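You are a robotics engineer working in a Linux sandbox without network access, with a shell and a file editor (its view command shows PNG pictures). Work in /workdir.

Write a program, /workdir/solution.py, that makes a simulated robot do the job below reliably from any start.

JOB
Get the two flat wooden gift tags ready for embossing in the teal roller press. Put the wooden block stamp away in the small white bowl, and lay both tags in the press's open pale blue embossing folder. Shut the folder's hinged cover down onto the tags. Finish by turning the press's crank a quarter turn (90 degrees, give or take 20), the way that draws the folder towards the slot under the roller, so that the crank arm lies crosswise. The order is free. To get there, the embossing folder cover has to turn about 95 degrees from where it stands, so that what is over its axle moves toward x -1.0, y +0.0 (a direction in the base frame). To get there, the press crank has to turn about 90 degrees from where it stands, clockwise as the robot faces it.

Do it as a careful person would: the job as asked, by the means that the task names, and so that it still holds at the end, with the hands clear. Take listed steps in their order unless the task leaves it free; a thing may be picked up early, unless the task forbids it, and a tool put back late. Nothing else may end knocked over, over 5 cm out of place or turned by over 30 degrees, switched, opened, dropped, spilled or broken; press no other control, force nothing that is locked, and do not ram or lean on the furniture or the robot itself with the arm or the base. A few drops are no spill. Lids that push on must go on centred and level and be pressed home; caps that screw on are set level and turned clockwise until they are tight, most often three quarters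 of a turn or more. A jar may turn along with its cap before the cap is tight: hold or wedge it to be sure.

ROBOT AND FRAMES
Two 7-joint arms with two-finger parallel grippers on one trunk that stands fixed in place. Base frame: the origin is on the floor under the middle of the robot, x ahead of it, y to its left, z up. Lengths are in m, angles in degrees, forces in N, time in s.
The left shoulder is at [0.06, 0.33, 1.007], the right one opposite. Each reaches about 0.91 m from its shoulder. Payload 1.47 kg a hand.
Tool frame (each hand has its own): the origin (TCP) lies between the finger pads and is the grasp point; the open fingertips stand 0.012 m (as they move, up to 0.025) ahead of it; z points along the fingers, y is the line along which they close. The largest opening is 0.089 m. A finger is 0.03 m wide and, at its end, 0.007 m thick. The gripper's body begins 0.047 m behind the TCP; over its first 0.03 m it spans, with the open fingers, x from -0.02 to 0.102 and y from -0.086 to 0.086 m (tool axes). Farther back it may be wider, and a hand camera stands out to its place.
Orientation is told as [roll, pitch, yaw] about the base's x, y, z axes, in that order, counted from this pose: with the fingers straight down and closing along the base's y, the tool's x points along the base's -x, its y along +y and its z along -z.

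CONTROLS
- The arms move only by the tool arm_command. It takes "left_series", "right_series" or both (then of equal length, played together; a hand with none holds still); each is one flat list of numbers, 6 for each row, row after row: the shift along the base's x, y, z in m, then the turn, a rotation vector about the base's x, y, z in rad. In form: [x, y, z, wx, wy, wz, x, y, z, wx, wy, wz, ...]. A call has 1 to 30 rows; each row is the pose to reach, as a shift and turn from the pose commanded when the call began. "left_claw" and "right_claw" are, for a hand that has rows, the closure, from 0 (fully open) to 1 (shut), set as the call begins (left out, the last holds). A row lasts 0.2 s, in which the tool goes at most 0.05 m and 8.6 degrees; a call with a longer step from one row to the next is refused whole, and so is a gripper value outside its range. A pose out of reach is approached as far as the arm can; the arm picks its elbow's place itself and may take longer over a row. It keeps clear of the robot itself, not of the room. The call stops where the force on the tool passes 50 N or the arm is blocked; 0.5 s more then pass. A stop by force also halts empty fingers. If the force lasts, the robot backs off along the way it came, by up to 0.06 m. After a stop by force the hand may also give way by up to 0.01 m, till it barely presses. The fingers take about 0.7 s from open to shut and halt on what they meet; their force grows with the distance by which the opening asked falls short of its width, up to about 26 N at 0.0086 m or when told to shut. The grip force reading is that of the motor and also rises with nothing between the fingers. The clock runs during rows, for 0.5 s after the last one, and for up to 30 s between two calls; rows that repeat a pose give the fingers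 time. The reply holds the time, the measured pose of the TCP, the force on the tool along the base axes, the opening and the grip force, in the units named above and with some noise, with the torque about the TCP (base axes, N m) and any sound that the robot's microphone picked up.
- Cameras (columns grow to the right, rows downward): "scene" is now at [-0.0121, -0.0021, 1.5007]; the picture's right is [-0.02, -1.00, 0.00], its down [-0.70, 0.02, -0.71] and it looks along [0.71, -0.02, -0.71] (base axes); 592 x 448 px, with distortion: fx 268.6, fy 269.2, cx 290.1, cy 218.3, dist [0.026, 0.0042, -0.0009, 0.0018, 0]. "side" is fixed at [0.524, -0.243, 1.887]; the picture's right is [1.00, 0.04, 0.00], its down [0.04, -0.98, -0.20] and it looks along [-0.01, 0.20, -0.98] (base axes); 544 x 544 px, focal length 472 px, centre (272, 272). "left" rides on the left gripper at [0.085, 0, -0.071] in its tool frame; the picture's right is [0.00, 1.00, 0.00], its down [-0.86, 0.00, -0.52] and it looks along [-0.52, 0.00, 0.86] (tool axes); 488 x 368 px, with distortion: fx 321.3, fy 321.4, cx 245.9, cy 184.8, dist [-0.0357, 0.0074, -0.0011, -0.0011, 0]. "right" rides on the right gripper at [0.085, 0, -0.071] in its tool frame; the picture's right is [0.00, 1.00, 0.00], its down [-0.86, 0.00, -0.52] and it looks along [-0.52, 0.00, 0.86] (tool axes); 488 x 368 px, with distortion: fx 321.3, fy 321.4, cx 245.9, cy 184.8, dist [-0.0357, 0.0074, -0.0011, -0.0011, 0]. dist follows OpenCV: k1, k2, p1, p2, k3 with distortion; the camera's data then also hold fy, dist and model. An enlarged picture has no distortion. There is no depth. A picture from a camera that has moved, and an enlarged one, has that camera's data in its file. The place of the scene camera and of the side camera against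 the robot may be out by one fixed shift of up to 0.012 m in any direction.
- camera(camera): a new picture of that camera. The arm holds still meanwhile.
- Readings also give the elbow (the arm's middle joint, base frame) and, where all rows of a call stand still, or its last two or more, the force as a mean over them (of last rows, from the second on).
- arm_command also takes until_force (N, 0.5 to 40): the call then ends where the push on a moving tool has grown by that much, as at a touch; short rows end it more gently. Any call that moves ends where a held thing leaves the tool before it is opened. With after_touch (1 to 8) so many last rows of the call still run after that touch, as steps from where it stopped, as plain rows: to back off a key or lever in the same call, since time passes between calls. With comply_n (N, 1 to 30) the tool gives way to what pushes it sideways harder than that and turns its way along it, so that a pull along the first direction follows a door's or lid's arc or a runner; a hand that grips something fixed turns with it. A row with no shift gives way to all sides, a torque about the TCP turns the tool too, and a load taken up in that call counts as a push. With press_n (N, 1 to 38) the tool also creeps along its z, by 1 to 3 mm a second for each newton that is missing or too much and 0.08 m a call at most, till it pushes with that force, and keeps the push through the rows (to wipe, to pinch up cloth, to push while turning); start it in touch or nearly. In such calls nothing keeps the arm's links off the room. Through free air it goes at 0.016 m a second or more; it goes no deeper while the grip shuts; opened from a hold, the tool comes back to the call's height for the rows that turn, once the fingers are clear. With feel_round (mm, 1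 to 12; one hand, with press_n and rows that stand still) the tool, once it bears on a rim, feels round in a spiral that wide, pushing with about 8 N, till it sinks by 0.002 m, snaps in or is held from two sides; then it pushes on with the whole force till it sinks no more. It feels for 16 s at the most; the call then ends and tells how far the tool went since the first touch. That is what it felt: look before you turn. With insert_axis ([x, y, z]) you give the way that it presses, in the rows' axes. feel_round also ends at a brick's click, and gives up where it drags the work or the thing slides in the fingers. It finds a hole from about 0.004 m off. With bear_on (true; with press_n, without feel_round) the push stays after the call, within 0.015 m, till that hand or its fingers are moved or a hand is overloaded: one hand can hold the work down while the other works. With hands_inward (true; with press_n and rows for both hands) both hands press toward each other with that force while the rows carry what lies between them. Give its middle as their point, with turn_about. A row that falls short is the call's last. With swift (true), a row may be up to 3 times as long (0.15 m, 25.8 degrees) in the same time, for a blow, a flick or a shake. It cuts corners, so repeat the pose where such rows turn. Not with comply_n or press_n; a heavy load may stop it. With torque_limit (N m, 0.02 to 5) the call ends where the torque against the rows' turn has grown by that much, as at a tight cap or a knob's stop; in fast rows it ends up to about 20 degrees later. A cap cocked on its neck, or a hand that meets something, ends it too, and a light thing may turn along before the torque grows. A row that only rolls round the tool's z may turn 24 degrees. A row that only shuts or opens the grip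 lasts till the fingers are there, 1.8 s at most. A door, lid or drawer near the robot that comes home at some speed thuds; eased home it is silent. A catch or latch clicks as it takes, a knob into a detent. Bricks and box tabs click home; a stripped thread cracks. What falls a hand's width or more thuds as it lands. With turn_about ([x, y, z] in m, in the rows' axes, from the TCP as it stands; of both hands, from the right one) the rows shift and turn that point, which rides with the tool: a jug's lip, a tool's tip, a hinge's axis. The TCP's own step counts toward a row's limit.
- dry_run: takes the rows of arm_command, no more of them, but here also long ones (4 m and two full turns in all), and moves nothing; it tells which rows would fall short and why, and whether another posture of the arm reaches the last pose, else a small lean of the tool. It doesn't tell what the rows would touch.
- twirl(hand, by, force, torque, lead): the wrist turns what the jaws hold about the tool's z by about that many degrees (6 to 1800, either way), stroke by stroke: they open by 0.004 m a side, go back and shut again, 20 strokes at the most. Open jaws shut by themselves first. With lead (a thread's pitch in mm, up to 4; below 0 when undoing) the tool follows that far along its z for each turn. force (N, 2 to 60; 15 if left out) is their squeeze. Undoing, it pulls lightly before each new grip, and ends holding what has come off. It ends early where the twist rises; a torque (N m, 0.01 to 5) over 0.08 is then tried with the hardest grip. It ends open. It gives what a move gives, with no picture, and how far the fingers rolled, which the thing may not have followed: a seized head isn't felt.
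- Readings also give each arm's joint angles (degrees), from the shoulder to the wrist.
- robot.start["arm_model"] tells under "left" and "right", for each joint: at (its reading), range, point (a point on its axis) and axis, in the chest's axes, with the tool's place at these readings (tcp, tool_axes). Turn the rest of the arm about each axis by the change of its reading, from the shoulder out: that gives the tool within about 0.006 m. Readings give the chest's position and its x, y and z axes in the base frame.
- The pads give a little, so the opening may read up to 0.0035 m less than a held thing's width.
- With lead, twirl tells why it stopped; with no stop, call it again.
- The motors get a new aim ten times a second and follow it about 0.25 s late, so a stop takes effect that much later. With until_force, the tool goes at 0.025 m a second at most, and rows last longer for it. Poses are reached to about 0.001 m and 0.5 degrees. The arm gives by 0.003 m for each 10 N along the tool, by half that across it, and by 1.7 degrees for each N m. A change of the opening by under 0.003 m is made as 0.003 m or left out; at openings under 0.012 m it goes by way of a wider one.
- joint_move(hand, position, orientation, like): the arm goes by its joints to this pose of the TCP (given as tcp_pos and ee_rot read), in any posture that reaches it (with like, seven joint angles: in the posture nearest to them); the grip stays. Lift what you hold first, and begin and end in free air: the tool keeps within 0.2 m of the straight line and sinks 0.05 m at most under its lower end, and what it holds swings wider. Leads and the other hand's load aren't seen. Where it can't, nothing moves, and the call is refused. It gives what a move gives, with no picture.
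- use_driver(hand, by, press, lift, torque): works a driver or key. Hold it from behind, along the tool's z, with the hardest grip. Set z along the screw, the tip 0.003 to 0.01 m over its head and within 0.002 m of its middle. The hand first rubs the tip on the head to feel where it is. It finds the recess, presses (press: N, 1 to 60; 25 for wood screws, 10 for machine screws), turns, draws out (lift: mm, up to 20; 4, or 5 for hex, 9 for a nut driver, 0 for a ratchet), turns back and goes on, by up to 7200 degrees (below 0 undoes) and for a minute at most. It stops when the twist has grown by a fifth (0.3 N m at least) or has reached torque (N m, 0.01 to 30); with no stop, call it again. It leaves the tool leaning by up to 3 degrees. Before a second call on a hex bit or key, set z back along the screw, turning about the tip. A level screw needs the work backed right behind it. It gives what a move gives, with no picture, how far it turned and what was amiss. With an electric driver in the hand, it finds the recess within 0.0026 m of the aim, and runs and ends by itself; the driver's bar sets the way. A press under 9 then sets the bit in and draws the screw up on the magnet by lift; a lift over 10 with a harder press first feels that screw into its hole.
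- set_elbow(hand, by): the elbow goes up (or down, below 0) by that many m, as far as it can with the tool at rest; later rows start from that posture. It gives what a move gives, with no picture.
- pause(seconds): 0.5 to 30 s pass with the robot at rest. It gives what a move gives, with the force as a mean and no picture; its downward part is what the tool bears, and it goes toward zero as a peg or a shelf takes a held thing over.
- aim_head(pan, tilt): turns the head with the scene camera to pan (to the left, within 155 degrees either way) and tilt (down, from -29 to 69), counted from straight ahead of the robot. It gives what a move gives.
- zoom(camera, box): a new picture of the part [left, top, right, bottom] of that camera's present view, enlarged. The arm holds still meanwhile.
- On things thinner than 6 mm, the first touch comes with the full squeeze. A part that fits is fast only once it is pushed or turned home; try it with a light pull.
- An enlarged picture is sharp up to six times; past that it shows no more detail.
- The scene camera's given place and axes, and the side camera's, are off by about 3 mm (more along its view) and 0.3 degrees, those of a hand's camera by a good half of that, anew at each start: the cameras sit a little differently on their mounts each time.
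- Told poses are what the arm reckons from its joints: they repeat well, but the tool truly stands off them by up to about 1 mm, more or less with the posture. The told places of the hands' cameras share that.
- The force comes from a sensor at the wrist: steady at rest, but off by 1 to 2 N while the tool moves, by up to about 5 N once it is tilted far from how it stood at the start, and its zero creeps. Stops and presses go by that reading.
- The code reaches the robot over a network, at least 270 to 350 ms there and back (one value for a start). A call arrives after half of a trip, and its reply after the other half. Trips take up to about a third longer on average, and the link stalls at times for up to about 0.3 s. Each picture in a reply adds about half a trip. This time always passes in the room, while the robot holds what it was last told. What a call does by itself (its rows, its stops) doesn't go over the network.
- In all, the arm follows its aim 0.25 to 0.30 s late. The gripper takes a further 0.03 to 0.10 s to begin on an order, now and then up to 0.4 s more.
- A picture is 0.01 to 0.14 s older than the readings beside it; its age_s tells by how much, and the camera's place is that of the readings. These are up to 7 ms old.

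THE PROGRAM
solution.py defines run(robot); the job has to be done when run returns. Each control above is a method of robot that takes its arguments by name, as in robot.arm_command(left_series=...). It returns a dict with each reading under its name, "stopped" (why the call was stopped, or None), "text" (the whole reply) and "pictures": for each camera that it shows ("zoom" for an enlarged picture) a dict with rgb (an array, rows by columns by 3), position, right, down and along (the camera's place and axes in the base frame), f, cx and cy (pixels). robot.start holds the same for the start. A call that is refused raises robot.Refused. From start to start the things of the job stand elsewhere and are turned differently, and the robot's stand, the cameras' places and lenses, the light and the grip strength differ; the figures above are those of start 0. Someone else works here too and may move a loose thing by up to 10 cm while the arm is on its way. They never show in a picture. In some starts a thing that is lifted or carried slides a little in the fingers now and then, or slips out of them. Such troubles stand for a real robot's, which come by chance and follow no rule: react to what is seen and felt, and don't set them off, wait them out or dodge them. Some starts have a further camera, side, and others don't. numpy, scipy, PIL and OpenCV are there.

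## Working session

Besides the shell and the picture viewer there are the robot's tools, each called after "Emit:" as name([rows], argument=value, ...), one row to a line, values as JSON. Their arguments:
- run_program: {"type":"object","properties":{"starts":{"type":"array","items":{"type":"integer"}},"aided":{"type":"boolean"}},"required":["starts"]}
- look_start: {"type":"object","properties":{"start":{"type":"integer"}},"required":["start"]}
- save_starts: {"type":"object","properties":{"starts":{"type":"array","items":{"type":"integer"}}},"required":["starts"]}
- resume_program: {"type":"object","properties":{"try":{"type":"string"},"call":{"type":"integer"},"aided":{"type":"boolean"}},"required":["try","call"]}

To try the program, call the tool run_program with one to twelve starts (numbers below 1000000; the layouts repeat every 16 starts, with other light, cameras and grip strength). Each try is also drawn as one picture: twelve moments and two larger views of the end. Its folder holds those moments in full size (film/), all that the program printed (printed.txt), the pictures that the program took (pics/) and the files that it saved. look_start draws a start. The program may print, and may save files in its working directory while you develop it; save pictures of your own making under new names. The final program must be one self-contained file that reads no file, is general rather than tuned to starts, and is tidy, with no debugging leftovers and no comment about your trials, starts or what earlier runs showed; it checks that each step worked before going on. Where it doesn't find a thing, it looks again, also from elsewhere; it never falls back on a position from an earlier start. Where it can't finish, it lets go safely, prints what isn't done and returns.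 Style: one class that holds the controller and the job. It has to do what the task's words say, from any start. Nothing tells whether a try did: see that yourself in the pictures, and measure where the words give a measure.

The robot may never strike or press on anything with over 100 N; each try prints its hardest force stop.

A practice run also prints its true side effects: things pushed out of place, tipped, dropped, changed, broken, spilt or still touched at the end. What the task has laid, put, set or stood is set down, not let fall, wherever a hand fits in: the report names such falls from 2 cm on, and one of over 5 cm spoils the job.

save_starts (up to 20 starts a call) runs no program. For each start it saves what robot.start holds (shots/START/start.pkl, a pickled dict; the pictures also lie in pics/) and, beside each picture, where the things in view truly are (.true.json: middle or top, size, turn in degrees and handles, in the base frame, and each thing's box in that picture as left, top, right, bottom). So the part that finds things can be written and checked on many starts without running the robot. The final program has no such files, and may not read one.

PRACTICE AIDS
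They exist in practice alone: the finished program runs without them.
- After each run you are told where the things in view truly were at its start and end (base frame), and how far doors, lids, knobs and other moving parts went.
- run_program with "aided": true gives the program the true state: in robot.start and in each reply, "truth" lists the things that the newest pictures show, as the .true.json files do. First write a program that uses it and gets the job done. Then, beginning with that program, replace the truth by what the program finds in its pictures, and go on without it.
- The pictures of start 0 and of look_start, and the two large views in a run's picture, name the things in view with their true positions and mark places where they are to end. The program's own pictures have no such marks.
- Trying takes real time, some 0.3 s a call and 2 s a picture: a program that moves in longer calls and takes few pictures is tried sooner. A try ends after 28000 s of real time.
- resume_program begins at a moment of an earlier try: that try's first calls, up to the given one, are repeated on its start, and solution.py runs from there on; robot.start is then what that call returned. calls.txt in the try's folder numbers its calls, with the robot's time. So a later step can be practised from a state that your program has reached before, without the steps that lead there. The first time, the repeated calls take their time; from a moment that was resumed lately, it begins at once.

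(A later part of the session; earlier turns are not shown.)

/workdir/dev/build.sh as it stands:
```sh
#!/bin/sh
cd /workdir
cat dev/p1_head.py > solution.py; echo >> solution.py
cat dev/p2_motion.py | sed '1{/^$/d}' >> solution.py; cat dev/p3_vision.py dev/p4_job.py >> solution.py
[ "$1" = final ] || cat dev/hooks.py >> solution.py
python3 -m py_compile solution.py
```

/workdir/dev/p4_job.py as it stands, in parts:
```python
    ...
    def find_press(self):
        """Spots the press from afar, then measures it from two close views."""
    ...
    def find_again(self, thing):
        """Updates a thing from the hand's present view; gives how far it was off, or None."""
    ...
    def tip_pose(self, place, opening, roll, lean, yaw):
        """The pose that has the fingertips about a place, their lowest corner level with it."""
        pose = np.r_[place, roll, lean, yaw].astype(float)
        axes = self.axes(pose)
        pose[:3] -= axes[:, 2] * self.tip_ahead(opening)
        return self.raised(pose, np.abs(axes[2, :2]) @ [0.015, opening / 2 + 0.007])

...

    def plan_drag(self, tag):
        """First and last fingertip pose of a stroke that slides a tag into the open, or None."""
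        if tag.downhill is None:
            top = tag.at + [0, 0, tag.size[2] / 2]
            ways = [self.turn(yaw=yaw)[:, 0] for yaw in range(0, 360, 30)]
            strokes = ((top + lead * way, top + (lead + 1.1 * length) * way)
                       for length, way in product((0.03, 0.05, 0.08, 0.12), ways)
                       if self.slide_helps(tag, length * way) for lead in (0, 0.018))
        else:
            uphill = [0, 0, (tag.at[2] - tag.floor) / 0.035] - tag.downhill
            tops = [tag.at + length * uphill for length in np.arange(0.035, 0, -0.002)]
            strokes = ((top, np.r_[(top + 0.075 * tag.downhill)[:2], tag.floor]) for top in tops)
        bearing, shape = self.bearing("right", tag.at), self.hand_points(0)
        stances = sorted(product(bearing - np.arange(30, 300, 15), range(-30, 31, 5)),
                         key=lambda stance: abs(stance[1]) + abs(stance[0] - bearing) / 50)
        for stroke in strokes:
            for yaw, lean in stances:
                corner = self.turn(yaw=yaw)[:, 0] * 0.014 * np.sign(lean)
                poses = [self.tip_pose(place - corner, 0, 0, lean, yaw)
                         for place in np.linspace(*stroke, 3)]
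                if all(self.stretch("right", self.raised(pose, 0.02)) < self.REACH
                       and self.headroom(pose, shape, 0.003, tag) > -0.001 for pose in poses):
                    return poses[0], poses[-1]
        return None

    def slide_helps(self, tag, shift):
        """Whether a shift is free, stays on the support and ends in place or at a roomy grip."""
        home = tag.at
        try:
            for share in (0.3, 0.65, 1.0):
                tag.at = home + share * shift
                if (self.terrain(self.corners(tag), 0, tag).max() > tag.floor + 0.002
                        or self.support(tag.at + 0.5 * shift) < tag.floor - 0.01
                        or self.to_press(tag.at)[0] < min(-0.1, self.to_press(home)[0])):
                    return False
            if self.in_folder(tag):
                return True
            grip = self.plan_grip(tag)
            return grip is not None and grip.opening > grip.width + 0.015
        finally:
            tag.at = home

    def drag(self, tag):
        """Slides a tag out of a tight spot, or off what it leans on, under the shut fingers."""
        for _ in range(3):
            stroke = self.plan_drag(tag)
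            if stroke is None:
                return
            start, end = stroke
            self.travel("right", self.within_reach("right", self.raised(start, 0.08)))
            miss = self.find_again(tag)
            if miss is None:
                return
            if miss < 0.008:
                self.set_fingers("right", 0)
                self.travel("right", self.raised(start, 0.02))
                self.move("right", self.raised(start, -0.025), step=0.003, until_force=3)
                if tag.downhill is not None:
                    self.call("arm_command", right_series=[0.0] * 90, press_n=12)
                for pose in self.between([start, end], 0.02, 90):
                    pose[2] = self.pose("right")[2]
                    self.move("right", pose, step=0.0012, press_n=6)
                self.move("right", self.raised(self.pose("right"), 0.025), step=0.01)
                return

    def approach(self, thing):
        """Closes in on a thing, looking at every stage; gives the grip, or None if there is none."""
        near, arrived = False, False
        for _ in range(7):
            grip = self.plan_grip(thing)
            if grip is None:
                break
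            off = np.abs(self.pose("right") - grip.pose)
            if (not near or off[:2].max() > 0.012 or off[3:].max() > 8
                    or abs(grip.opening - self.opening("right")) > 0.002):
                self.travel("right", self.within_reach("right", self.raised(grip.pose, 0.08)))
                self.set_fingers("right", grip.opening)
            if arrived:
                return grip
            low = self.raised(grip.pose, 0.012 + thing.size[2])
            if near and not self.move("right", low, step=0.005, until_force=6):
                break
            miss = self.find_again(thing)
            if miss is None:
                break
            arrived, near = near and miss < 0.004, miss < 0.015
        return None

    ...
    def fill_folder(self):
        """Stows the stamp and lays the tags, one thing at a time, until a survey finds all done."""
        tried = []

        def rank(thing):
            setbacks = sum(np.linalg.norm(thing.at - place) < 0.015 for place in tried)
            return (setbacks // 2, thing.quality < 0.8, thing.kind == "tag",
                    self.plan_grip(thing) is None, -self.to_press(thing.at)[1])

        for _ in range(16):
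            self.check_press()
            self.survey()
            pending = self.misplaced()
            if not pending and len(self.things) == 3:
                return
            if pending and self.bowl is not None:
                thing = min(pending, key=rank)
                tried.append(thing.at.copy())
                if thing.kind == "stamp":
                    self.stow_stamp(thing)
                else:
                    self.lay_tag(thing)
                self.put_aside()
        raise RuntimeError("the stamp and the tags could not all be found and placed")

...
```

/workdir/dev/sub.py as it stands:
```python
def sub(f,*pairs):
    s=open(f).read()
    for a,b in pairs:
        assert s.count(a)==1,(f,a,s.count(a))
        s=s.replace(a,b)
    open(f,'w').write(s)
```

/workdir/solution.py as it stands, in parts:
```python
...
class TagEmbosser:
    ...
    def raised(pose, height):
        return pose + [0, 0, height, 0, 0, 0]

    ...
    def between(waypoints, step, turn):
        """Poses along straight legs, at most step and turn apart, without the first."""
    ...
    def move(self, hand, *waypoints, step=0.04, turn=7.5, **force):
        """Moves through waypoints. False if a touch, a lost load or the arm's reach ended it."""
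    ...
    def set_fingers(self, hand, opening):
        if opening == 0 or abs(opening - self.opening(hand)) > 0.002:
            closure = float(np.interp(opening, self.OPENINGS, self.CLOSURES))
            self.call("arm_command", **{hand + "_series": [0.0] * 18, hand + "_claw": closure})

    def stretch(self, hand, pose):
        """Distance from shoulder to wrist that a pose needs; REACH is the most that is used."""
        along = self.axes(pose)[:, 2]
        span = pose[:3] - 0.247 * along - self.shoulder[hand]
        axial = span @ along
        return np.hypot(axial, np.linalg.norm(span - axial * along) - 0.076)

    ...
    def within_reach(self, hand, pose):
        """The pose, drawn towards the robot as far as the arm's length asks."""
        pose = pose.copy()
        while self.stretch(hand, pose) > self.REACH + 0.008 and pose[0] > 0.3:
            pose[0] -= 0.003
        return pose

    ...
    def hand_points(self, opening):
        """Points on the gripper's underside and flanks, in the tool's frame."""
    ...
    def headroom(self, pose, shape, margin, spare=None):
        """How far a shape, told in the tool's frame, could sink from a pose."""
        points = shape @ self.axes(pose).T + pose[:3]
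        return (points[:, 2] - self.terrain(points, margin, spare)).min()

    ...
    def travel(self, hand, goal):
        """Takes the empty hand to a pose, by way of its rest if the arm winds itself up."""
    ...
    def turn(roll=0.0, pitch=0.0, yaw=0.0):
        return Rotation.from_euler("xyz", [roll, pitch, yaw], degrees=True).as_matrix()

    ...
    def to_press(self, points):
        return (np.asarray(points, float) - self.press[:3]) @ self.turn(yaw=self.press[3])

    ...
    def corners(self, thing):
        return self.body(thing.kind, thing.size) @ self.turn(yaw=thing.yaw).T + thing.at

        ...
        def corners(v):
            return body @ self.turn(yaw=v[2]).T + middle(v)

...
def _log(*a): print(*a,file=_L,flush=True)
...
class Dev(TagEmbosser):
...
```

Emit:
resume_program(try="021_start110", call=96, aided=true)

```text
start 110: the program ran to its end; ended at 370 s after 77 calls; force stops 0; side effects: plywood gift tag was let fall 4 cm into its place; picture: runs/022_start110/film.png
truly, at the start (base frame, m): wood block stamp middle [0.598, 0.085, 0.819], turned -90.0 degrees; bead dish middle [0.534, -0.266, 0.776], turned 127.0 degrees; plywood gift tag middle [0.613, -0.073, 0.761], turned -55.0 degrees; embossing folder top [0.608, 0.085, 0.806], turned -90.0 degrees; plywood gift tag middle [0.498, -0.132, 0.761], turned 71.0 degrees; embossing folder cover middle [0.68, 0.085, 0.876], turned to 95.0 degrees (shut 0.0, open 99.0); press crank middle [0.484, 0.2, 0.863], turned to 0.0 degrees (shut 0.0, open 360.0); press roller middle [0.61, 0.2, 0.831], turned to 0.0 degrees (shut 0.0, open 360.0); press bed middle [0.61, 0.085, 0.8], slid to 0.0 (shut 0.0, open 0.23)
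truly, at the end (base frame, m): wood block stamp middle [0.535, -0.266, 0.777], turned -90.0 degrees; bead dish middle [0.534, -0.266, 0.776], turned 127.0 degrees; plywood gift tag middle [0.583, -0.033, 0.761], turned 0.0 degrees; embossing folder top [0.608, 0.085, 0.806], turned -90.0 degrees; plywood gift tag middle [0.603, 0.103, 0.807], turned -180.0 degrees; embossing folder cover middle [0.681, 0.085, 0.875], turned to 96.0 degrees (shut 0.0, open 99.0); press crank middle [0.484, 0.2, 0.863], turned to 0.0 degrees (shut 0.0, open 360.0); press bed middle [0.61, 0.085, 0.8], slid to 0.0 (shut 0.0, open 0.23); cream card middle [0.79, -0.045, 0.76], its own corners [[0.718, -0.1, 0.76], [0.866, -0.095, 0.76], [0.862, 0.01, 0.76], [0.714, 0.005, 0.76]], 100% lying open; embossing press middle [0.61, 0.2, 0.819], turned -90.0 degrees; press roller middle [0.61, 0.2, 0.831], turned to 0.0 degrees (shut 0.0, open 360.0); crinkled foil piece middle [0.833, -0.336, 0.762], its own corners [[0.773, -0.281, 0.76], [0.8, -0.393, 0.764], [0.894, -0.389, 0.764], [0.866, -0.265, 0.761]], 100% lying open; white backing paper middle [0.845, -0.342, 0.763], its own corners [[0.784, -0.28, 0.761], [0.83, -0.372, 0.778], [0.905, -0.407, 0.767], [0.872, -0.26, 0.761]], 95% lying open; eraser middle [0.935, -0.03, 0.766], turned -75.0 degrees; grid paper sheet middle [0.85, -0.348, 0.76], its own corners [[0.71, -0.132, 0.76], [0.71, -0.564, 0.76], [0.99, -0.564, 0.76], [0.99, -0.132, 0.76]], 100% lying open; silicone mat middle [0.817, -0.384, 0.761], its own corners [[0.724, -0.334, 0.761], [0.767, -0.477, 0.761], [0.91, -0.433, 0.761], [0.866, -0.29, 0.761]], 100% lying open
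truly, parts that move: embossing folder cover turns from 0 (shut) to 99 (open) degrees: 95 at the start, 95 to 96 on the way, 96 at the end; press crank turns from 0 (shut) to 360 (open) degrees: 0 at the start, 0 to 0 on the way, 0 at the end; press roller turns from 0 (shut) to 360 (open) degrees: 0 at the start, 0 to 0 on the way, 0 at the end; press bed slides from 0 (shut) to 230 (open) mm: 0 at the start, 0 to 0 on the way, 0 at the end; punch plunger slides from 0 (shut) to 16 (open) mm: -0 at the start, -0 to -0 on the way, -0 at the end; punch lever turns from -9 (shut) to 2 (open) degrees: -9 at the start, -9 to -9 on the way, -9 at the end
File "solution.py", line 1036, in fill_folder
    raise RuntimeError("the stamp and the tags could not all be found and placed")
RuntimeError: the stamp and the tags could not all be found and placed
```

```bash
cd /workdir && grep -A16 '^plan_drag' runs/022_start110/log.txt | cut -c1-185 | sed 's/ J \[[^]]*\]//; s/ op .*//; s/ right wood.*t0 bead[^p]*/ /' | grep -v '^pick_up\|^put_as\|^check_p\|^see_b\|^drag' | head -44
```

```text
plan_drag [<tag [ 0.5884 -0.0256  0.7814] y0 q0.99 h0.003 LEAN[-0. -1.  0.]>] -> [[0.5884, -0.0265, 0.8139, 0.0, -5.0, -90.0756], [0.5884, -0.1015, 0.7877, 0.0, -5.0, -90.0756]] cpu0.8
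    #16 205.9 r n14 [0.5884, -0.0267, 0.8939] [-0.3, -5.1, -89.9] F [0.7, -0.5, 0.4]
  #17 pic 9 plyw[0.58, -0.025, 0.779] y0.0 t40 plyw[0.603, 0.103, 0.807] y-180.0 t0 cover=95.1 crank=0.0
find_again [<tag [ 0.5914 -0.023   0.7819] y-0 q0.99 h0.003 LEAN[ 0. -1.  0.]>] -> 0.0020 cpu0.1
    #18 208.6 r n3 [0.5882, -0.0267, 0.894] [-0.3, -5.0, -89.9] F [0.5, -0.4, 0.4]
    #19 210.2 r n4 [0.5886, -0.0261, 0.8336] [0.2, -5.0, -90.4] F [0.5, -0.3, 0.5]
    #20 212.6 r n15 [0.5893, -0.0266, 0.8164] [0.2, -5.0, -90.4] F [0.4, -1.0, 0.7]
    #21 216.4 r n15 [0.5916, -0.0295, 0.8132] [0.6, -4.8, -90.6] F [-1.0, -5.3, 11.6]
    #22 220.1 r n14 [0.5853, -0.0439, 0.8018] [-0.3, -5.0, -89.7] F [0.3, -0.6, 1.5]
    #23 224.4 r n17 [0.588, -0.062, 0.7855] [-0.1, -5.0, -89.9] F [-1.6, 1.5, 6.9]
    #24 228.8 r n18 [0.5893, -0.0841, 0.7856] [0.0, -5.0, -90.0] F [0.9, 2.6, 4.8]
    #25 232.7 r n15 [0.5882, -0.1012, 0.7856] [-0.1, -5.0, -89.9] F [-0.1, 2.8, 6.0]
    #26 234.1 r n3 [0.5879, -0.1039, 0.8076] [-0.2, -5.4, -90.1] F [0.1, -0.6, 0.4]
  #27 pic 10 left wood[0.535, -0.266, 0.777] y-90.0 t0 bead[0.534, -0.266, 0.776] y127.0 t0 plyw[0.581, -0.025, 0.779] y0.0 t40 plyw[0.603, 0.103, 0.807] y-180.0 t0 cover=95.3 crank=0.0
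--
plan_drag [<tag [ 0.5875 -0.0244  0.7818] y360 q1.00 h0.003 LEAN[-0. -1.  0.]>] -> [[0.5875, -0.0272, 0.8132, 0.0, -5.0, -89.9292], [0.5872, -0.1022, 0.7877, 0.0, -5.0, -89.9292]] cpu0.
    #33 250.9 r n14 [0.5876, -0.0267, 0.8931] [0.1, -5.2, -89.8] F [0.5, -0.5, 0.4]
  #34 pic 13 plyw[0.581, -0.025, 0.779] y0.0 t40 plyw[0.603, 0.103, 0.807] y-180.0 t0 cover=95.3 crank=0.
find_again [<tag [ 0.5918 -0.0232  0.7816] y360 q1.00 h0.003 LEAN[ 0. -1.  0.]>] -> 0.0022 cpu0.1
    #35 253.5 r n3 [0.5875, -0.027, 0.8931] [0.1, -5.1, -89.7] F [0.4, -0.4, 0.5]
    #36 255.1 r n4 [0.5879, -0.0274, 0.8325] [0.0, -5.2, -89.7] F [0.2, -0.2, 0.3]
    #37 257.6 r n15 [0.5872, -0.0273, 0.8158] [0.0, -4.7, -90.2] F [0.8, -0.3, 0.8]
    #38 261.5 r n15 [0.5907, -0.0304, 0.8125] [0.4, -4.5, -90.4] F [-1.1, -5.0, 12.0]
    #39 265.2 r n14 [0.5845, -0.0446, 0.8014] [-0.4, -5.4, -90.0] F [1.5, -0.7, 2.2]
    #40 269.5 r n17 [0.5871, -0.0636, 0.7855] [0.2, -4.5, -89.2] F [-0.8, 1.8, 4.2]
    #41 273.7 r n17 [0.5874, -0.0829, 0.7855] [-0.2, -4.9, -90.1] F [0.1, 2.9, 5.2]
    #42 278.0 r n17 [0.5874, -0.1031, 0.7855] [0.0, -5.0, -90.1] F [1.1, 3.1, 5.7]
    #43 279.4 r n3 [0.5869, -0.1058, 0.8076] [-0.1, -5.4, -90.2] F [0.6, -0.2, 0.3]
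  #44 pic 14 left wood[0.535, -0.266, 0.777] y-90.0 t0 bead[0.534, -0.266, 0.776] y127.0 t0 plyw[0.581, -0.026, 0.779] y0.0 t39 plyw[0.603, 0.103, 0.807] y-180.0 t0 cover=95.5 crank=0.0
--
plan_drag [<tag [ 0.588  -0.025   0.7812] y360 q0.99 h0.003 LEAN[-0. -1.  0.]>] -> [[0.588, -0.0258, 0.8136, 0.0, -5.0, -90.0049], [0.5877, -0.1008, 0.7877, 0.0, -5.0, -90.0049]] cpu0.7
    #50 296.2 r n14 [0.5882, -0.0248, 0.8931] [-0.1, -4.8, -90.0] F [0.6, -0.5, 0.2]
  #51 pic 17 plyw[0.581, -0.026, 0.779] y0.0 t39 plyw[0.603, 0.103, 0.807] y-180.0 t0 cover=95.5 crank=0.
find_again [<tag [ 0.5919 -0.024   0.7812] y360 q1.00 h0.003 LEAN[ 0. -1.  0.]>] -> 0.0020 cpu0.1
    #52 298.8 r n3 [0.5881, -0.0249, 0.8933] [-0.1, -4.8, -89.9] F [0.4, -0.3, 0.3]
    #53 300.5 r n4 [0.5877, -0.0268, 0.8332] [0.0, -5.2, -89.9] F [0.8, -0.5, 0.3]
    #54 302.8 r n15 [0.5878, -0.0264, 0.8167] [0.0, -5.2, -89.9] F [0.9, -0.9, 0.6]
    #55 306.6 r n15 [0.5911, -0.0286, 0.8142] [0.5, -4.9, -90.1] F [-0.6, -4.7, 11.8]
    #56 310.3 r n14 [0.5854, -0.0431, 0.8032] [-0.5, -4.9, -90.1] F [0.6, -0.9, 1.6]
    #57 314.5 r n17 [0.5875, -0.064, 0.7858] [0.1, -5.3, -90.1] F [0.2, 0.6, 2.3]
    #58 318.7 r n16 [0.5883, -0.0816, 0.7855] [-0.1, -4.4, -89.9] F [-0.6, 2.3, 5.2]
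    #59 322.9 r n17 [0.5876, -0.0998, 0.7854] [0.2, -5.1, -89.6] F [-0.5, 2.9, 6.2]
    #60 324.4 r n3 [0.587, -0.1023, 0.8072] [0.1, -5.5, -89.7] F [0.5, -0.4, 0.3]
  #61 pic 18 left wood[0.535, -0.266, 0.777] y-90.0 t0 bead[0.534, -0.266, 0.776] y127.0 t0 plyw[0.582, -0.027, 0.779] y0.0 t39 plyw[0.603, 0.103, 0.807] y-180.0 t0 cover=95.7 crank=0.0
```

```bash
cd /workdir && python3 - <<'E'
import sys,re; sys.path.insert(0,'dev')
from sub import sub
s=open('dev/p4_job.py').read()
a=s.index("    def plan_drag(self"); b=s.index("    def slide_helps(")
s=s[:a]+'''    def strokes(self, tag):
        """From where to where the fingertips could go to get a tag into the open.

        A flat tag is drawn along by its face. One that leans is pushed sideways, so that it
        slides down.
        """
        if tag.downhill is None:
            top = tag.at + [0, 0, tag.size[2] / 2]
            for length, yaw in product((0.03, 0.05, 0.08, 0.12), range(0, 360, 30)):
                way = self.turn(yaw=yaw)[:, 0]
                if self.slide_helps(tag, length * way):
                    for lead in (0, 0.018):
                        yield top + lead * way, top + (lead + 1.1 * length) * way
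        else:
            across = np.cross(tag.downhill, [0, 0, 1])
            ways = sorted((across, -across), key=lambda way: way @ self.to_press(tag.at) * [1, 0, 0])
            for out, way in product((0, 0.006, 0.012, 0.018), ways):
                end = np.r_[tag.at[:2], tag.floor + 0.006] + out * tag.downhill
                yield end - (((self.corners(tag) - tag.at) @ way).max() + 0.045) * way, end

    def plan_drag(self, tag):
        """First and last pose of the plainest stroke that the shut hand has room for, or None."""
        bearing, shape = self.bearing("right", tag.at), self.hand_points(0)
        stances = sorted(product(bearing - np.arange(30, 300, 15), range(-30, 31, 5)),
                         key=lambda stance: abs(stance[1]) + abs(stance[0] - bearing) / 50)
        for stroke, (yaw, lean) in ((s, stance) for s in self.strokes(tag) for stance in stances):
            corner = self.turn(yaw=yaw)[:, 0] * 0.014 * np.sign(lean) * (tag.downhill is None)
            poses = [self.tip_pose(place - corner, 0, 0, lean, yaw)
                     for place in np.linspace(*stroke, 5)]
            if all(self.stretch("right", self.raised(pose, 0.02)) < self.REACH
                   and self.headroom(pose, shape, 0.003, tag) > -0.001 for pose in poses):
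                return poses[0], poses[-1]
        return None

'''+s[b:]
s=s.replace("key=lambda way: way @ self.to_press(tag.at) * [1, 0, 0])","key=lambda way: way[0] * self.to_press(tag.at)[0])")
a=s.index("    def drag(self"); b=s.index("    def approach(")
s=s[:a]+'''    def drag(self, tag):
        """Slides a tag out of a tight spot, or off what it leans on, with the shut fingers."""
        for _ in range(3):
            stroke = self.plan_drag(tag)
            if stroke is None:
                return
            start, end = stroke
            self.travel("right", self.within_reach("right", self.raised(start, 0.08)))
            miss = 0 if tag.downhill is not None else self.find_again(tag)
            if miss is None:
                return
            if miss < 0.008:
                break
        else:
            return
        self.set_fingers("right", 0)
        if tag.downhill is None:
            self.travel("right", self.raised(start, 0.02))
            self.move("right", self.raised(start, -0.025), step=0.003, until_force=3)
            for pose in self.between([start, end], 0.02, 90):
                pose[2] = self.pose("right")[2]
                self.move("right", pose, step=0.0012, press_n=6)
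        elif self.move("right", start, step=0.005, until_force=3):
            self.move("right", end, step=0.004, until_force=6)
        self.move("right", self.raised(self.pose("right"), 0.025), step=0.01)

'''+s[b:]
s=s.replace("for _ in range(16):","for _ in range(24):")
open('dev/p4_job.py','w').write(s)
E
cat > dev/only_fill.sh <<'E'
dev/build.sh; cat >> solution.py <<'F'
def run(robot):
    d=Dev(robot)
    try:
        d.find_press(); d.fill_folder()
    except Exception: _log(_tb.format_exc()); print(_tb.format_exc()[-100:])
F
sed -i "s/for _ in range(24):/for _ in range($1):/" solution.py
E
sh dev/only_fill.sh 2
```

```text
(no output)
```

Emit:
resume_program(try="021_start110", call=96, aided=true)

```text
start 110: the program ran to its end; ended at 252 s after 35 calls; force stops 0; side effects: plywood gift tag was let fall 4 cm into its place; picture: runs/023_start110/film.png
truly, at the start (base frame, m): wood block stamp middle [0.598, 0.085, 0.819], turned -90.0 degrees; bead dish middle [0.534, -0.266, 0.776], turned 127.0 degrees; plywood gift tag middle [0.613, -0.073, 0.761], turned -55.0 degrees; embossing folder top [0.608, 0.085, 0.806], turned -90.0 degrees; plywood gift tag middle [0.498, -0.132, 0.761], turned 71.0 degrees; embossing folder cover middle [0.68, 0.085, 0.876], turned to 95.0 degrees (shut 0.0, open 99.0); press crank middle [0.484, 0.2, 0.863], turned to 0.0 degrees (shut 0.0, open 360.0); press roller middle [0.61, 0.2, 0.831], turned to 0.0 degrees (shut 0.0, open 360.0); press bed middle [0.61, 0.085, 0.8], slid to 0.0 (shut 0.0, open 0.23)
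truly, at the end (base frame, m): wood block stamp middle [0.535, -0.266, 0.777], turned -90.0 degrees; bead dish middle [0.534, -0.266, 0.776], turned 127.0 degrees; plywood gift tag middle [0.605, -0.035, 0.761], turned 0.0 degrees; embossing folder top [0.608, 0.085, 0.806], turned -90.0 degrees; plywood gift tag middle [0.603, 0.103, 0.807], turned -180.0 degrees; embossing folder cover middle [0.68, 0.085, 0.876], turned to 95.1 degrees (shut 0.0, open 99.0); press crank middle [0.484, 0.2, 0.863], turned to 0.0 degrees (shut 0.0, open 360.0); press bed middle [0.61, 0.085, 0.8], slid to 0.0 (shut 0.0, open 0.23); cream card middle [0.79, -0.045, 0.76], its own corners [[0.718, -0.1, 0.76], [0.866, -0.095, 0.76], [0.862, 0.01, 0.76], [0.714, 0.005, 0.76]], 100% lying open; press roller middle [0.61, 0.2, 0.831], turned to 0.0 degrees (shut 0.0, open 360.0); embossing press middle [0.61, 0.2, 0.819], turned -90.0 degrees; eraser middle [0.935, -0.03, 0.766], turned -75.0 degrees; crinkled foil piece middle [0.833, -0.336, 0.762], its own corners [[0.773, -0.281, 0.76], [0.8, -0.393, 0.764], [0.894, -0.389, 0.764], [0.866, -0.265, 0.761]], 100% lying open; white backing paper middle [0.845, -0.342, 0.763], its own corners [[0.784, -0.28, 0.761], [0.83, -0.372, 0.778], [0.905, -0.407, 0.767], [0.872, -0.26, 0.761]], 95% lying open; grid paper sheet middle [0.85, -0.348, 0.76], its own corners [[0.71, -0.132, 0.76], [0.71, -0.564, 0.76], [0.99, -0.564, 0.76], [0.99, -0.132, 0.76]], 100% lying open; silicone mat middle [0.817, -0.384, 0.761], its own corners [[0.724, -0.334, 0.761], [0.767, -0.477, 0.761], [0.91, -0.433, 0.761], [0.866, -0.29, 0.761]], 100% lying open
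truly, parts that move: embossing folder cover turns from 0 (shut) to 99 (open) degrees: 95 at the start, 95 to 95.1 on the way, 95.1 at the end; press crank turns from 0 (shut) to 360 (open) degrees: 0 at the start, 0 to 0 on the way, 0 at the end; press roller turns from 0 (shut) to 360 (open) degrees: 0 at the start, 0 to 0 on the way, 0 at the end; press bed slides from 0 (shut) to 230 (open) mm: 0 at the start, 0 to 0 on the way, 0 at the end; punch plunger slides from 0 (shut) to 16 (open) mm: -0 at the start, -0 to -0 on the way, -0 at the end; punch lever turns from -9 (shut) to 2 (open) degrees: -9 at the start, -9 to -9 on the way, -9 at the end
ot all be found and placed")
RuntimeError: the stamp and the tags could not all be found and placed
```

Emit:
resume_program(try="021_start112", call=107, aided=true)

```text
start 112: the program ran to its end; ended at 276 s after 40 calls; force stops 0; side effects: none; picture: runs/024_start112/film.png
truly, at the start (base frame, m): wood block stamp middle [0.598, 0.035, 0.819], turned -90.0 degrees; bead dish middle [0.635, -0.44, 0.776], turned 100.0 degrees; plywood gift tag middle [0.474, -0.276, 0.761], turned 121.0 degrees; embossing folder top [0.608, 0.035, 0.806], turned -90.0 degrees; plywood gift tag middle [0.597, -0.171, 0.761], turned 161.0 degrees; embossing folder cover middle [0.68, 0.035, 0.876], turned to 95.0 degrees (shut 0.0, open 99.0); press crank middle [0.484, 0.15, 0.863], turned to 0.0 degrees (shut 0.0, open 360.0); press roller middle [0.61, 0.15, 0.831], turned to 0.0 degrees (shut 0.0, open 360.0); embossing press middle [0.61, 0.15, 0.819], turned -90.0 degrees; press bed middle [0.61, 0.035, 0.8], slid to 0.0 (shut 0.0, open 0.23)
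truly, at the end (base frame, m): wood block stamp middle [0.635, -0.439, 0.777], turned -90.0 degrees; bead dish middle [0.635, -0.44, 0.776], turned 100.0 degrees; plywood gift tag middle [0.602, 0.057, 0.807], turned -180.0 degrees; embossing folder top [0.608, 0.035, 0.806], turned -90.0 degrees; plywood gift tag middle [0.639, -0.139, 0.761], turned 180.0 degrees; embossing folder cover middle [0.68, 0.035, 0.876], turned to 95.2 degrees (shut 0.0, open 99.0); press crank middle [0.484, 0.15, 0.863], turned to 0.5 degrees (shut 0.0, open 360.0); cream card middle [0.79, -0.095, 0.76], its own corners [[0.718, -0.15, 0.76], [0.866, -0.145, 0.76], [0.862, -0.04, 0.76], [0.714, -0.045, 0.76]], 100% lying open; press bed middle [0.61, 0.035, 0.8], slid to 0.0001 (shut 0.0, open 0.23); crinkled foil piece middle [0.833, -0.386, 0.762], its own corners [[0.773, -0.331, 0.76], [0.8, -0.443, 0.764], [0.894, -0.439, 0.764], [0.866, -0.315, 0.761]], 100% lying open; embossing press middle [0.61, 0.15, 0.819], turned -90.0 degrees; press roller middle [0.61, 0.15, 0.831], turned to 0.2 degrees (shut 0.0, open 360.0); eraser middle [0.935, -0.08, 0.766], turned -75.0 degrees; white backing paper middle [0.845, -0.392, 0.763], its own corners [[0.784, -0.33, 0.761], [0.83, -0.422, 0.778], [0.905, -0.457, 0.767], [0.872, -0.31, 0.761]], 95% lying open; grid paper sheet middle [0.85, -0.398, 0.76], its own corners [[0.71, -0.182, 0.76], [0.71, -0.614, 0.76], [0.99, -0.614, 0.76], [0.99, -0.182, 0.76]], 100% lying open; silicone mat middle [0.817, -0.434, 0.761], its own corners [[0.724, -0.384, 0.761], [0.767, -0.527, 0.761], [0.91, -0.483, 0.761], [0.866, -0.34, 0.761]], 100% lying open
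truly, parts that move: embossing folder cover turns from 0 (shut) to 99 (open) degrees: 95 at the start, 95 to 95.2 on the way, 95.2 at the end; press crank turns from 0 (shut) to 360 (open) degrees: 0 at the start, 0 to 0.5 on the way, 0.5 at the end; press roller turns from 0 (shut) to 360 (open) degrees: 0 at the start, 0 to 0.2 on the way, 0.2 at the end; press bed slides from 0 (shut) to 230 (open) mm: 0 at the start, 0 to 0.1 on the way, 0.1 at the end; punch plunger slides from 0 (shut) to 16 (open) mm: -0 at the start, -0 to -0 on the way, -0 at the end; punch lever turns from -9 (shut) to 2 (open) degrees: -9 at the start, -9 to -9 on the way, -9 at the end
ot all be found and placed")
RuntimeError: the stamp and the tags could not all be found and placed
```

```bash
cd /workdir; ls runs | tail -8; wc -l dev/p*.py
```

```text
021_start112
021_start113
021_start114
021_start115
021_start116
022_start110
023_start110
024_start112
   58 dev/p1_head.py
  181 dev/p2_motion.py
  361 dev/p3_vision.py
  547 dev/p4_job.py
   15 dev/px.py
 1162 total
```

```bash
cd /workdir; cat dev/p1_head.py dev/p2_motion.py
```

```text
"""Readies two plywood gift tags for embossing in a roller press.

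The right hand puts the stamp in the bowl, lays the tags side by side in the folder and eases
the cover down. The left hand watches the press with its camera and turns the crank at the end.
A pose is [x, y, z, roll, pitch, yaw] of the TCP, in metres and degrees.
"""
from itertools import product
from types import SimpleNamespace

import cv2
import numpy as np
from scipy.ndimage import map_coordinates, maximum_filter1d
from scipy.optimize import minimize
from scipy.spatial.transform import Rotation


class TagEmbosser:
    # Robot. The finger tables run over OPENINGS.
    DOWN = np.diag([-1.0, 1.0, -1.0])
    OPENINGS = [0.0, 0.018, 0.0308, 0.0439, 0.0527, 0.0619, 0.0707, 0.0799, 0.0887]
    CLOSURES = [1.0, 0.8, 0.65, 0.5, 0.4, 0.3, 0.2, 0.1, 0.0]
    TIP_AHEAD = [0.025, 0.0258, 0.0253, 0.024, 0.0227, 0.0211, 0.0188, 0.016, 0.013]
    KNUCKLE_OUT = [0.052, 0.059, 0.064, 0.069, 0.072, 0.076, 0.079, 0.083, 0.086]
    WIDE = 0.0887
    LENS = np.array([0.085, 0.0, -0.071])
    REACH = 0.635
    REST = {"right": [0.56, -0.36, 1.1, 0, 0, -45], "left": [0.56, 0.3, 1.1, 0, 0, 20]}
    REST_JOINTS = [35, 15, -30, 80, 10, 90, -140]

    # Loose things. A tag's outline runs about its middle, with the hole end at +x. The stamp may
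    # rest on three faces: its size as seen, the height of its middle and the doubt against that.
    TAG = np.array([0.09, 0.056, 0.003])
    TAG_OUTLINE = np.array([[-0.045, -0.028], [0.0295, -0.028], [0.045, -0.0125],
                            [0.045, 0.0125], [0.0295, 0.028], [-0.045, 0.028]])
    STAMP_RESTS = (((0.052, 0.031, 0.019), 0.017, 0.0), ((0.052, 0.025, 0.031), 0.016, 0.15),
                   ((0.031, 0.025, 0.052), 0.027, 0.15))
    BOWL_RADIUS, BOWL_HEIGHT, BOWL_FLOOR = 0.047, 0.033, 0.004

    # Press, in its own frame: on the table under its middle, x along the roller, y the feed.
    FOLDER = np.array([-0.002, -0.115, 0.046])
    FOLDER_HALF = np.array([0.062, 0.083])
    HINGE = np.array([0.064, -0.115, 0.048])
    COVER_LENGTH, COVER_OPEN = 0.132, 95.0
    CRANK_AXIS = np.array([-0.145, 0.0, 0.071])
    CRANK_RADIUS = 0.05
    FEED_PER_DEGREE = 0.00016
    DESK_HEIGHT = 0.76
    # The press as blocks that stand on the table: x from, x to, y from, y to, top.
    PRESS_BLOCKS = ((-0.08, 0.08, -0.205, 0.205, 0.046), (-0.08, 0.08, -0.02, 0.02, 0.114),
                    (-0.096, -0.079, -0.047, 0.047, 0.06), (-0.096, -0.079, -0.04, 0.04, 0.118),
                    (0.079, 0.096, -0.047, 0.047, 0.06), (0.079, 0.096, -0.04, 0.04, 0.118))
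    COVER_BLOCKS = ((0.063, 0.07, -0.198, -0.032, 0.115), (0.069, 0.078, -0.198, -0.032, 0.182))

    # Where the left hand watches the press from, and the places that a search looks at.
    WATCH_POSES = ((-0.10, -0.01, 0.27, 0, 12, 5), (-0.2, 0.1, 0.3, -34, -8, 20))
    SEARCH_PLACES = ((-0.01, -0.13, 0.046), (-0.06, -0.34, 0), (-0.04, -0.53, 0),
                     (-0.14, -0.42, 0), (0.08, -0.38, 0), (-0.04, -0.7, 0), (-0.14, -0.2, 0),
                     (0.1, -0.58, 0), (-0.14, -0.6, 0))
    def __init__(self, robot):
        self.robot = robot
        self.state = dict(robot.start)
        self.shoulder = {hand: np.add(model["point"][0], robot.start["chest position"])
                         for hand, model in robot.start["arm_model"].items()}
        self.colour_cast = {}
        self.press = None
        self.cover, self.crank = self.COVER_OPEN, 0.0
        self.watch_bias = np.zeros(4)
        self.bowl, self.things, self.held = None, [], None

    # ---------------------------------------------------------------- the robot

    def call(self, control, **arguments):
        reply = getattr(self.robot, control)(**arguments)
        self.state.update(reply)
        return reply

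    def look(self, camera):
        return self.make_view(camera, self.call("camera", camera=camera)["pictures"][camera])

    def pose(self, hand):
        """The measured pose, with the yaw counted on through the range of that wrist."""
        pose = np.r_[self.state[hand + "_tcp_pos"], self.state[hand + "_ee_rot"]]
        lowest = -300 if hand == "right" else -60
        pose[5] = (pose[5] - lowest) % 360 + lowest
        return pose

    def opening(self, hand):
        return self.state[hand + "_opening"]

    def tip_ahead(self, opening):
        return np.interp(opening, self.OPENINGS, self.TIP_AHEAD)

    @staticmethod
    def raised(pose, height):
        return pose + [0, 0, height, 0, 0, 0]

    @staticmethod
    def between(waypoints, step, turn):
        """Poses along straight legs, at most step and turn apart, without the first."""
        poses = []
        for start, end in zip(waypoints, waypoints[1:]):
            leg = end - start
            count = max(np.linalg.norm(leg[:3]) / step, np.abs(leg[3:]).sum() / turn, 1)
            poses += list(np.linspace(start, end, int(np.ceil(count)) + 1)[1:])
        return poses

    def move(self, hand, *waypoints, step=0.04, turn=7.5, **force):
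        """Moves through waypoints. False if a touch, a lost load or the arm's reach ended it."""
        poses = self.between([self.pose(hand), *waypoints], step, turn)
        while poses:
            start, batch, poses = self.pose(hand), poses[:22], poses[22:]
            back = self.axes(start).T
            rows = [np.r_[pose[:3] - start[:3], Rotation.from_matrix(self.axes(pose) @ back).as_rotvec()]
                    for pose in batch]
            reply = self.call("arm_command", **{hand + "_series": np.ravel(rows).tolist()}, **force)
            miss = self.pose(hand) - batch[-1]
            if reply["stopped"] or np.linalg.norm(miss[:3]) > 0.004 or np.abs(miss[3:]).max() > 2:
                return False
        return True

    def set_fingers(self, hand, opening):
        if opening == 0 or abs(opening - self.opening(hand)) > 0.002:
            closure = float(np.interp(opening, self.OPENINGS, self.CLOSURES))
            self.call("arm_command", **{hand + "_series": [0.0] * 18, hand + "_claw": closure})

    def stretch(self, hand, pose):
        """Distance from shoulder to wrist that a pose needs; REACH is the most that is used."""
        along = self.axes(pose)[:, 2]
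        span = pose[:3] - 0.247 * along - self.shoulder[hand]
        axial = span @ along
        return np.hypot(axial, np.linalg.norm(span - axial * along) - 0.076)

    def bearing(self, hand, place):
        x, y = place[:2] - self.shoulder[hand][:2]
        return np.degrees(np.arctan2(y, x))

    def within_reach(self, hand, pose):
        """The pose, drawn towards the robot as far as the arm's length asks."""
        pose = pose.copy()
        while self.stretch(hand, pose) > self.REACH + 0.008 and pose[0] > 0.3:
            pose[0] -= 0.003
        return pose

    def view_pose(self, hand, place, distance):
        """A pose from which the hand's camera sees a place from above, clear of the fingers."""
        bearing = self.bearing(hand, place)
        yaw = bearing - 45 if hand == "right" else bearing + 45
        for pitch in (15, 8, 0, -8, -16, -24):
            axes = self.axes([0, 0, 0, 0, pitch, yaw])
            tcp = place - axes @ (self.LENS + distance * np.array([-0.39, 0, 0.92]))
            pose = np.r_[tcp, 0, pitch, yaw]
            if self.stretch(hand, pose) < self.REACH - 0.02:
                break
        return self.within_reach(hand, pose)

    # ---------------------------------------------------------------- keeping clear

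    def hand_points(self, opening):
        """Points on the gripper's underside and flanks, in the tool's frame."""
        tip, half = self.tip_ahead(opening), opening / 2
        knuckle = np.interp(opening, self.OPENINGS, self.KNUCKLE_OUT)
        slabs = ((-0.015, 0.015, half, half + 0.007, tip),
                 (-0.015, 0.015, half, half + 0.015, tip - 0.011),
                 (-0.01, 0.01, half, (half + 0.02 + knuckle) / 2, tip - 0.038),
                 (-0.01, 0.01, half, knuckle, tip - 0.063),
                 (-0.025, 0.025, 0, 0.052, -0.04), (0.07, 0.106, 0, 0.014, -0.055),
                 (-0.058, 0.038, 0, 0.02, -0.068), (-0.038, 0.038, 0, 0.052, -0.09),
                 (-0.058, 0.05, 0, 0.052, -0.13), (-0.045, 0.045, 0, 0.045, -0.19))

        def ticks(low, high):
            return np.linspace(low, high, 2 + int((high - low) / 0.014))

        side = np.vstack([self.box(ticks(x0, x1), ticks(y0, y1), [z]) for x0, x1, y0, y1, z in slabs])
        return np.vstack([side, side * [1, -1, 1]])

    def walls(self, points, margin):
        """Height of the table, the press or the bowl, the highest within margin of each point."""
        x, y, _ = self.to_press(points).T
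        tops = np.zeros(len(points))
        _, side, up = self.turn(roll=self.crank) @ [0, 0, self.CRANK_RADIUS]
        crank = (-0.168, -0.095, min(side, 0) - 0.013, max(side, 0) + 0.013, max(up, 0) + 0.083)
        cover = self.COVER_BLOCKS if self.cover > 20 else ()
        for x0, x1, y0, y1, top in (*self.PRESS_BLOCKS, *cover, crank):
            over = (x > x0 - margin) & (x < x1 + margin) & (y > y0 - margin) & (y < y1 + margin)
            tops[over] = np.maximum(tops[over], top)
        tops += self.press[2]
        if self.bowl is not None:
            over = np.linalg.norm((points - self.bowl)[:, :2], axis=1) < self.BOWL_RADIUS + margin
            tops[over] = np.maximum(tops[over], self.press[2] + self.BOWL_HEIGHT)
        return tops

    def terrain(self, points, margin, spare=None):
        """Like walls, with the loose things too; spare is left out."""
        tops = self.walls(points, margin)
        for thing in self.things:
            if thing is not spare:
                local = np.abs((points - thing.at) @ self.turn(yaw=thing.yaw))
                over = (local[:, :2] < thing.size[:2] / 2 + margin).all(1)
                tops[over] = np.maximum(tops[over], 2 * thing.at[2] - thing.floor)
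        return tops

    def headroom(self, pose, shape, margin, spare=None):
        """How far a shape, told in the tool's frame, could sink from a pose."""
        points = shape @ self.axes(pose).T + pose[:3]
        return (points[:, 2] - self.terrain(points, margin, spare)).min()

    def route(self, hand, goal):
        """The lowest way to a pose on which the empty hand passes over everything."""
        start, shape = self.pose(hand), self.hand_points(self.opening(hand))
        for margin in (0.012, 0.006, 0.002):
            needed = min(0.02, *(self.headroom(end, shape, margin) - 0.002 for end in (start, goal)))
            if needed > 0:
                break
        for height in self.press[2] + np.arange(0.04, 0.28, 0.03):
            route = [self.within_reach(hand, self.raised(pose, max(0, height - pose[2])))
                     for pose in (start, goal)] + [goal]
            if all(self.headroom(pose, shape, margin) >= needed
                   for pose in self.between([start, *route], 0.012, 8)):
                break
        return route

    def travel(self, hand, goal):
        """Takes the empty hand to a pose, by way of its rest if the arm winds itself up."""
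        if np.allclose(self.pose(hand), goal, rtol=0, atol=[0.0015] * 3 + [1] * 3):
            return
        arrived = self.move(hand, *self.route(hand, goal))
        if not arrived or abs(self.state[hand + "_joint angles"][0]) > 105:
            self.rest(hand)
            if not self.move(hand, *self.route(hand, goal)):
                raise RuntimeError(f"the {hand} hand can't get to {goal[:3].round(2)}")

    def rest(self, hand):
        """Lifts the empty hand well clear and puts the arm in a posture with room to all sides."""
        pose = self.pose(hand)
        if pose[2] < self.press[2] + 0.29:
            pose[2] = self.press[2] + 0.3
            self.move(hand, self.within_reach(hand, pose))
        self.call("joint_move", hand=hand, position=self.REST[hand][:3],
                  orientation=self.REST[hand][3:], like=self.REST_JOINTS)
```

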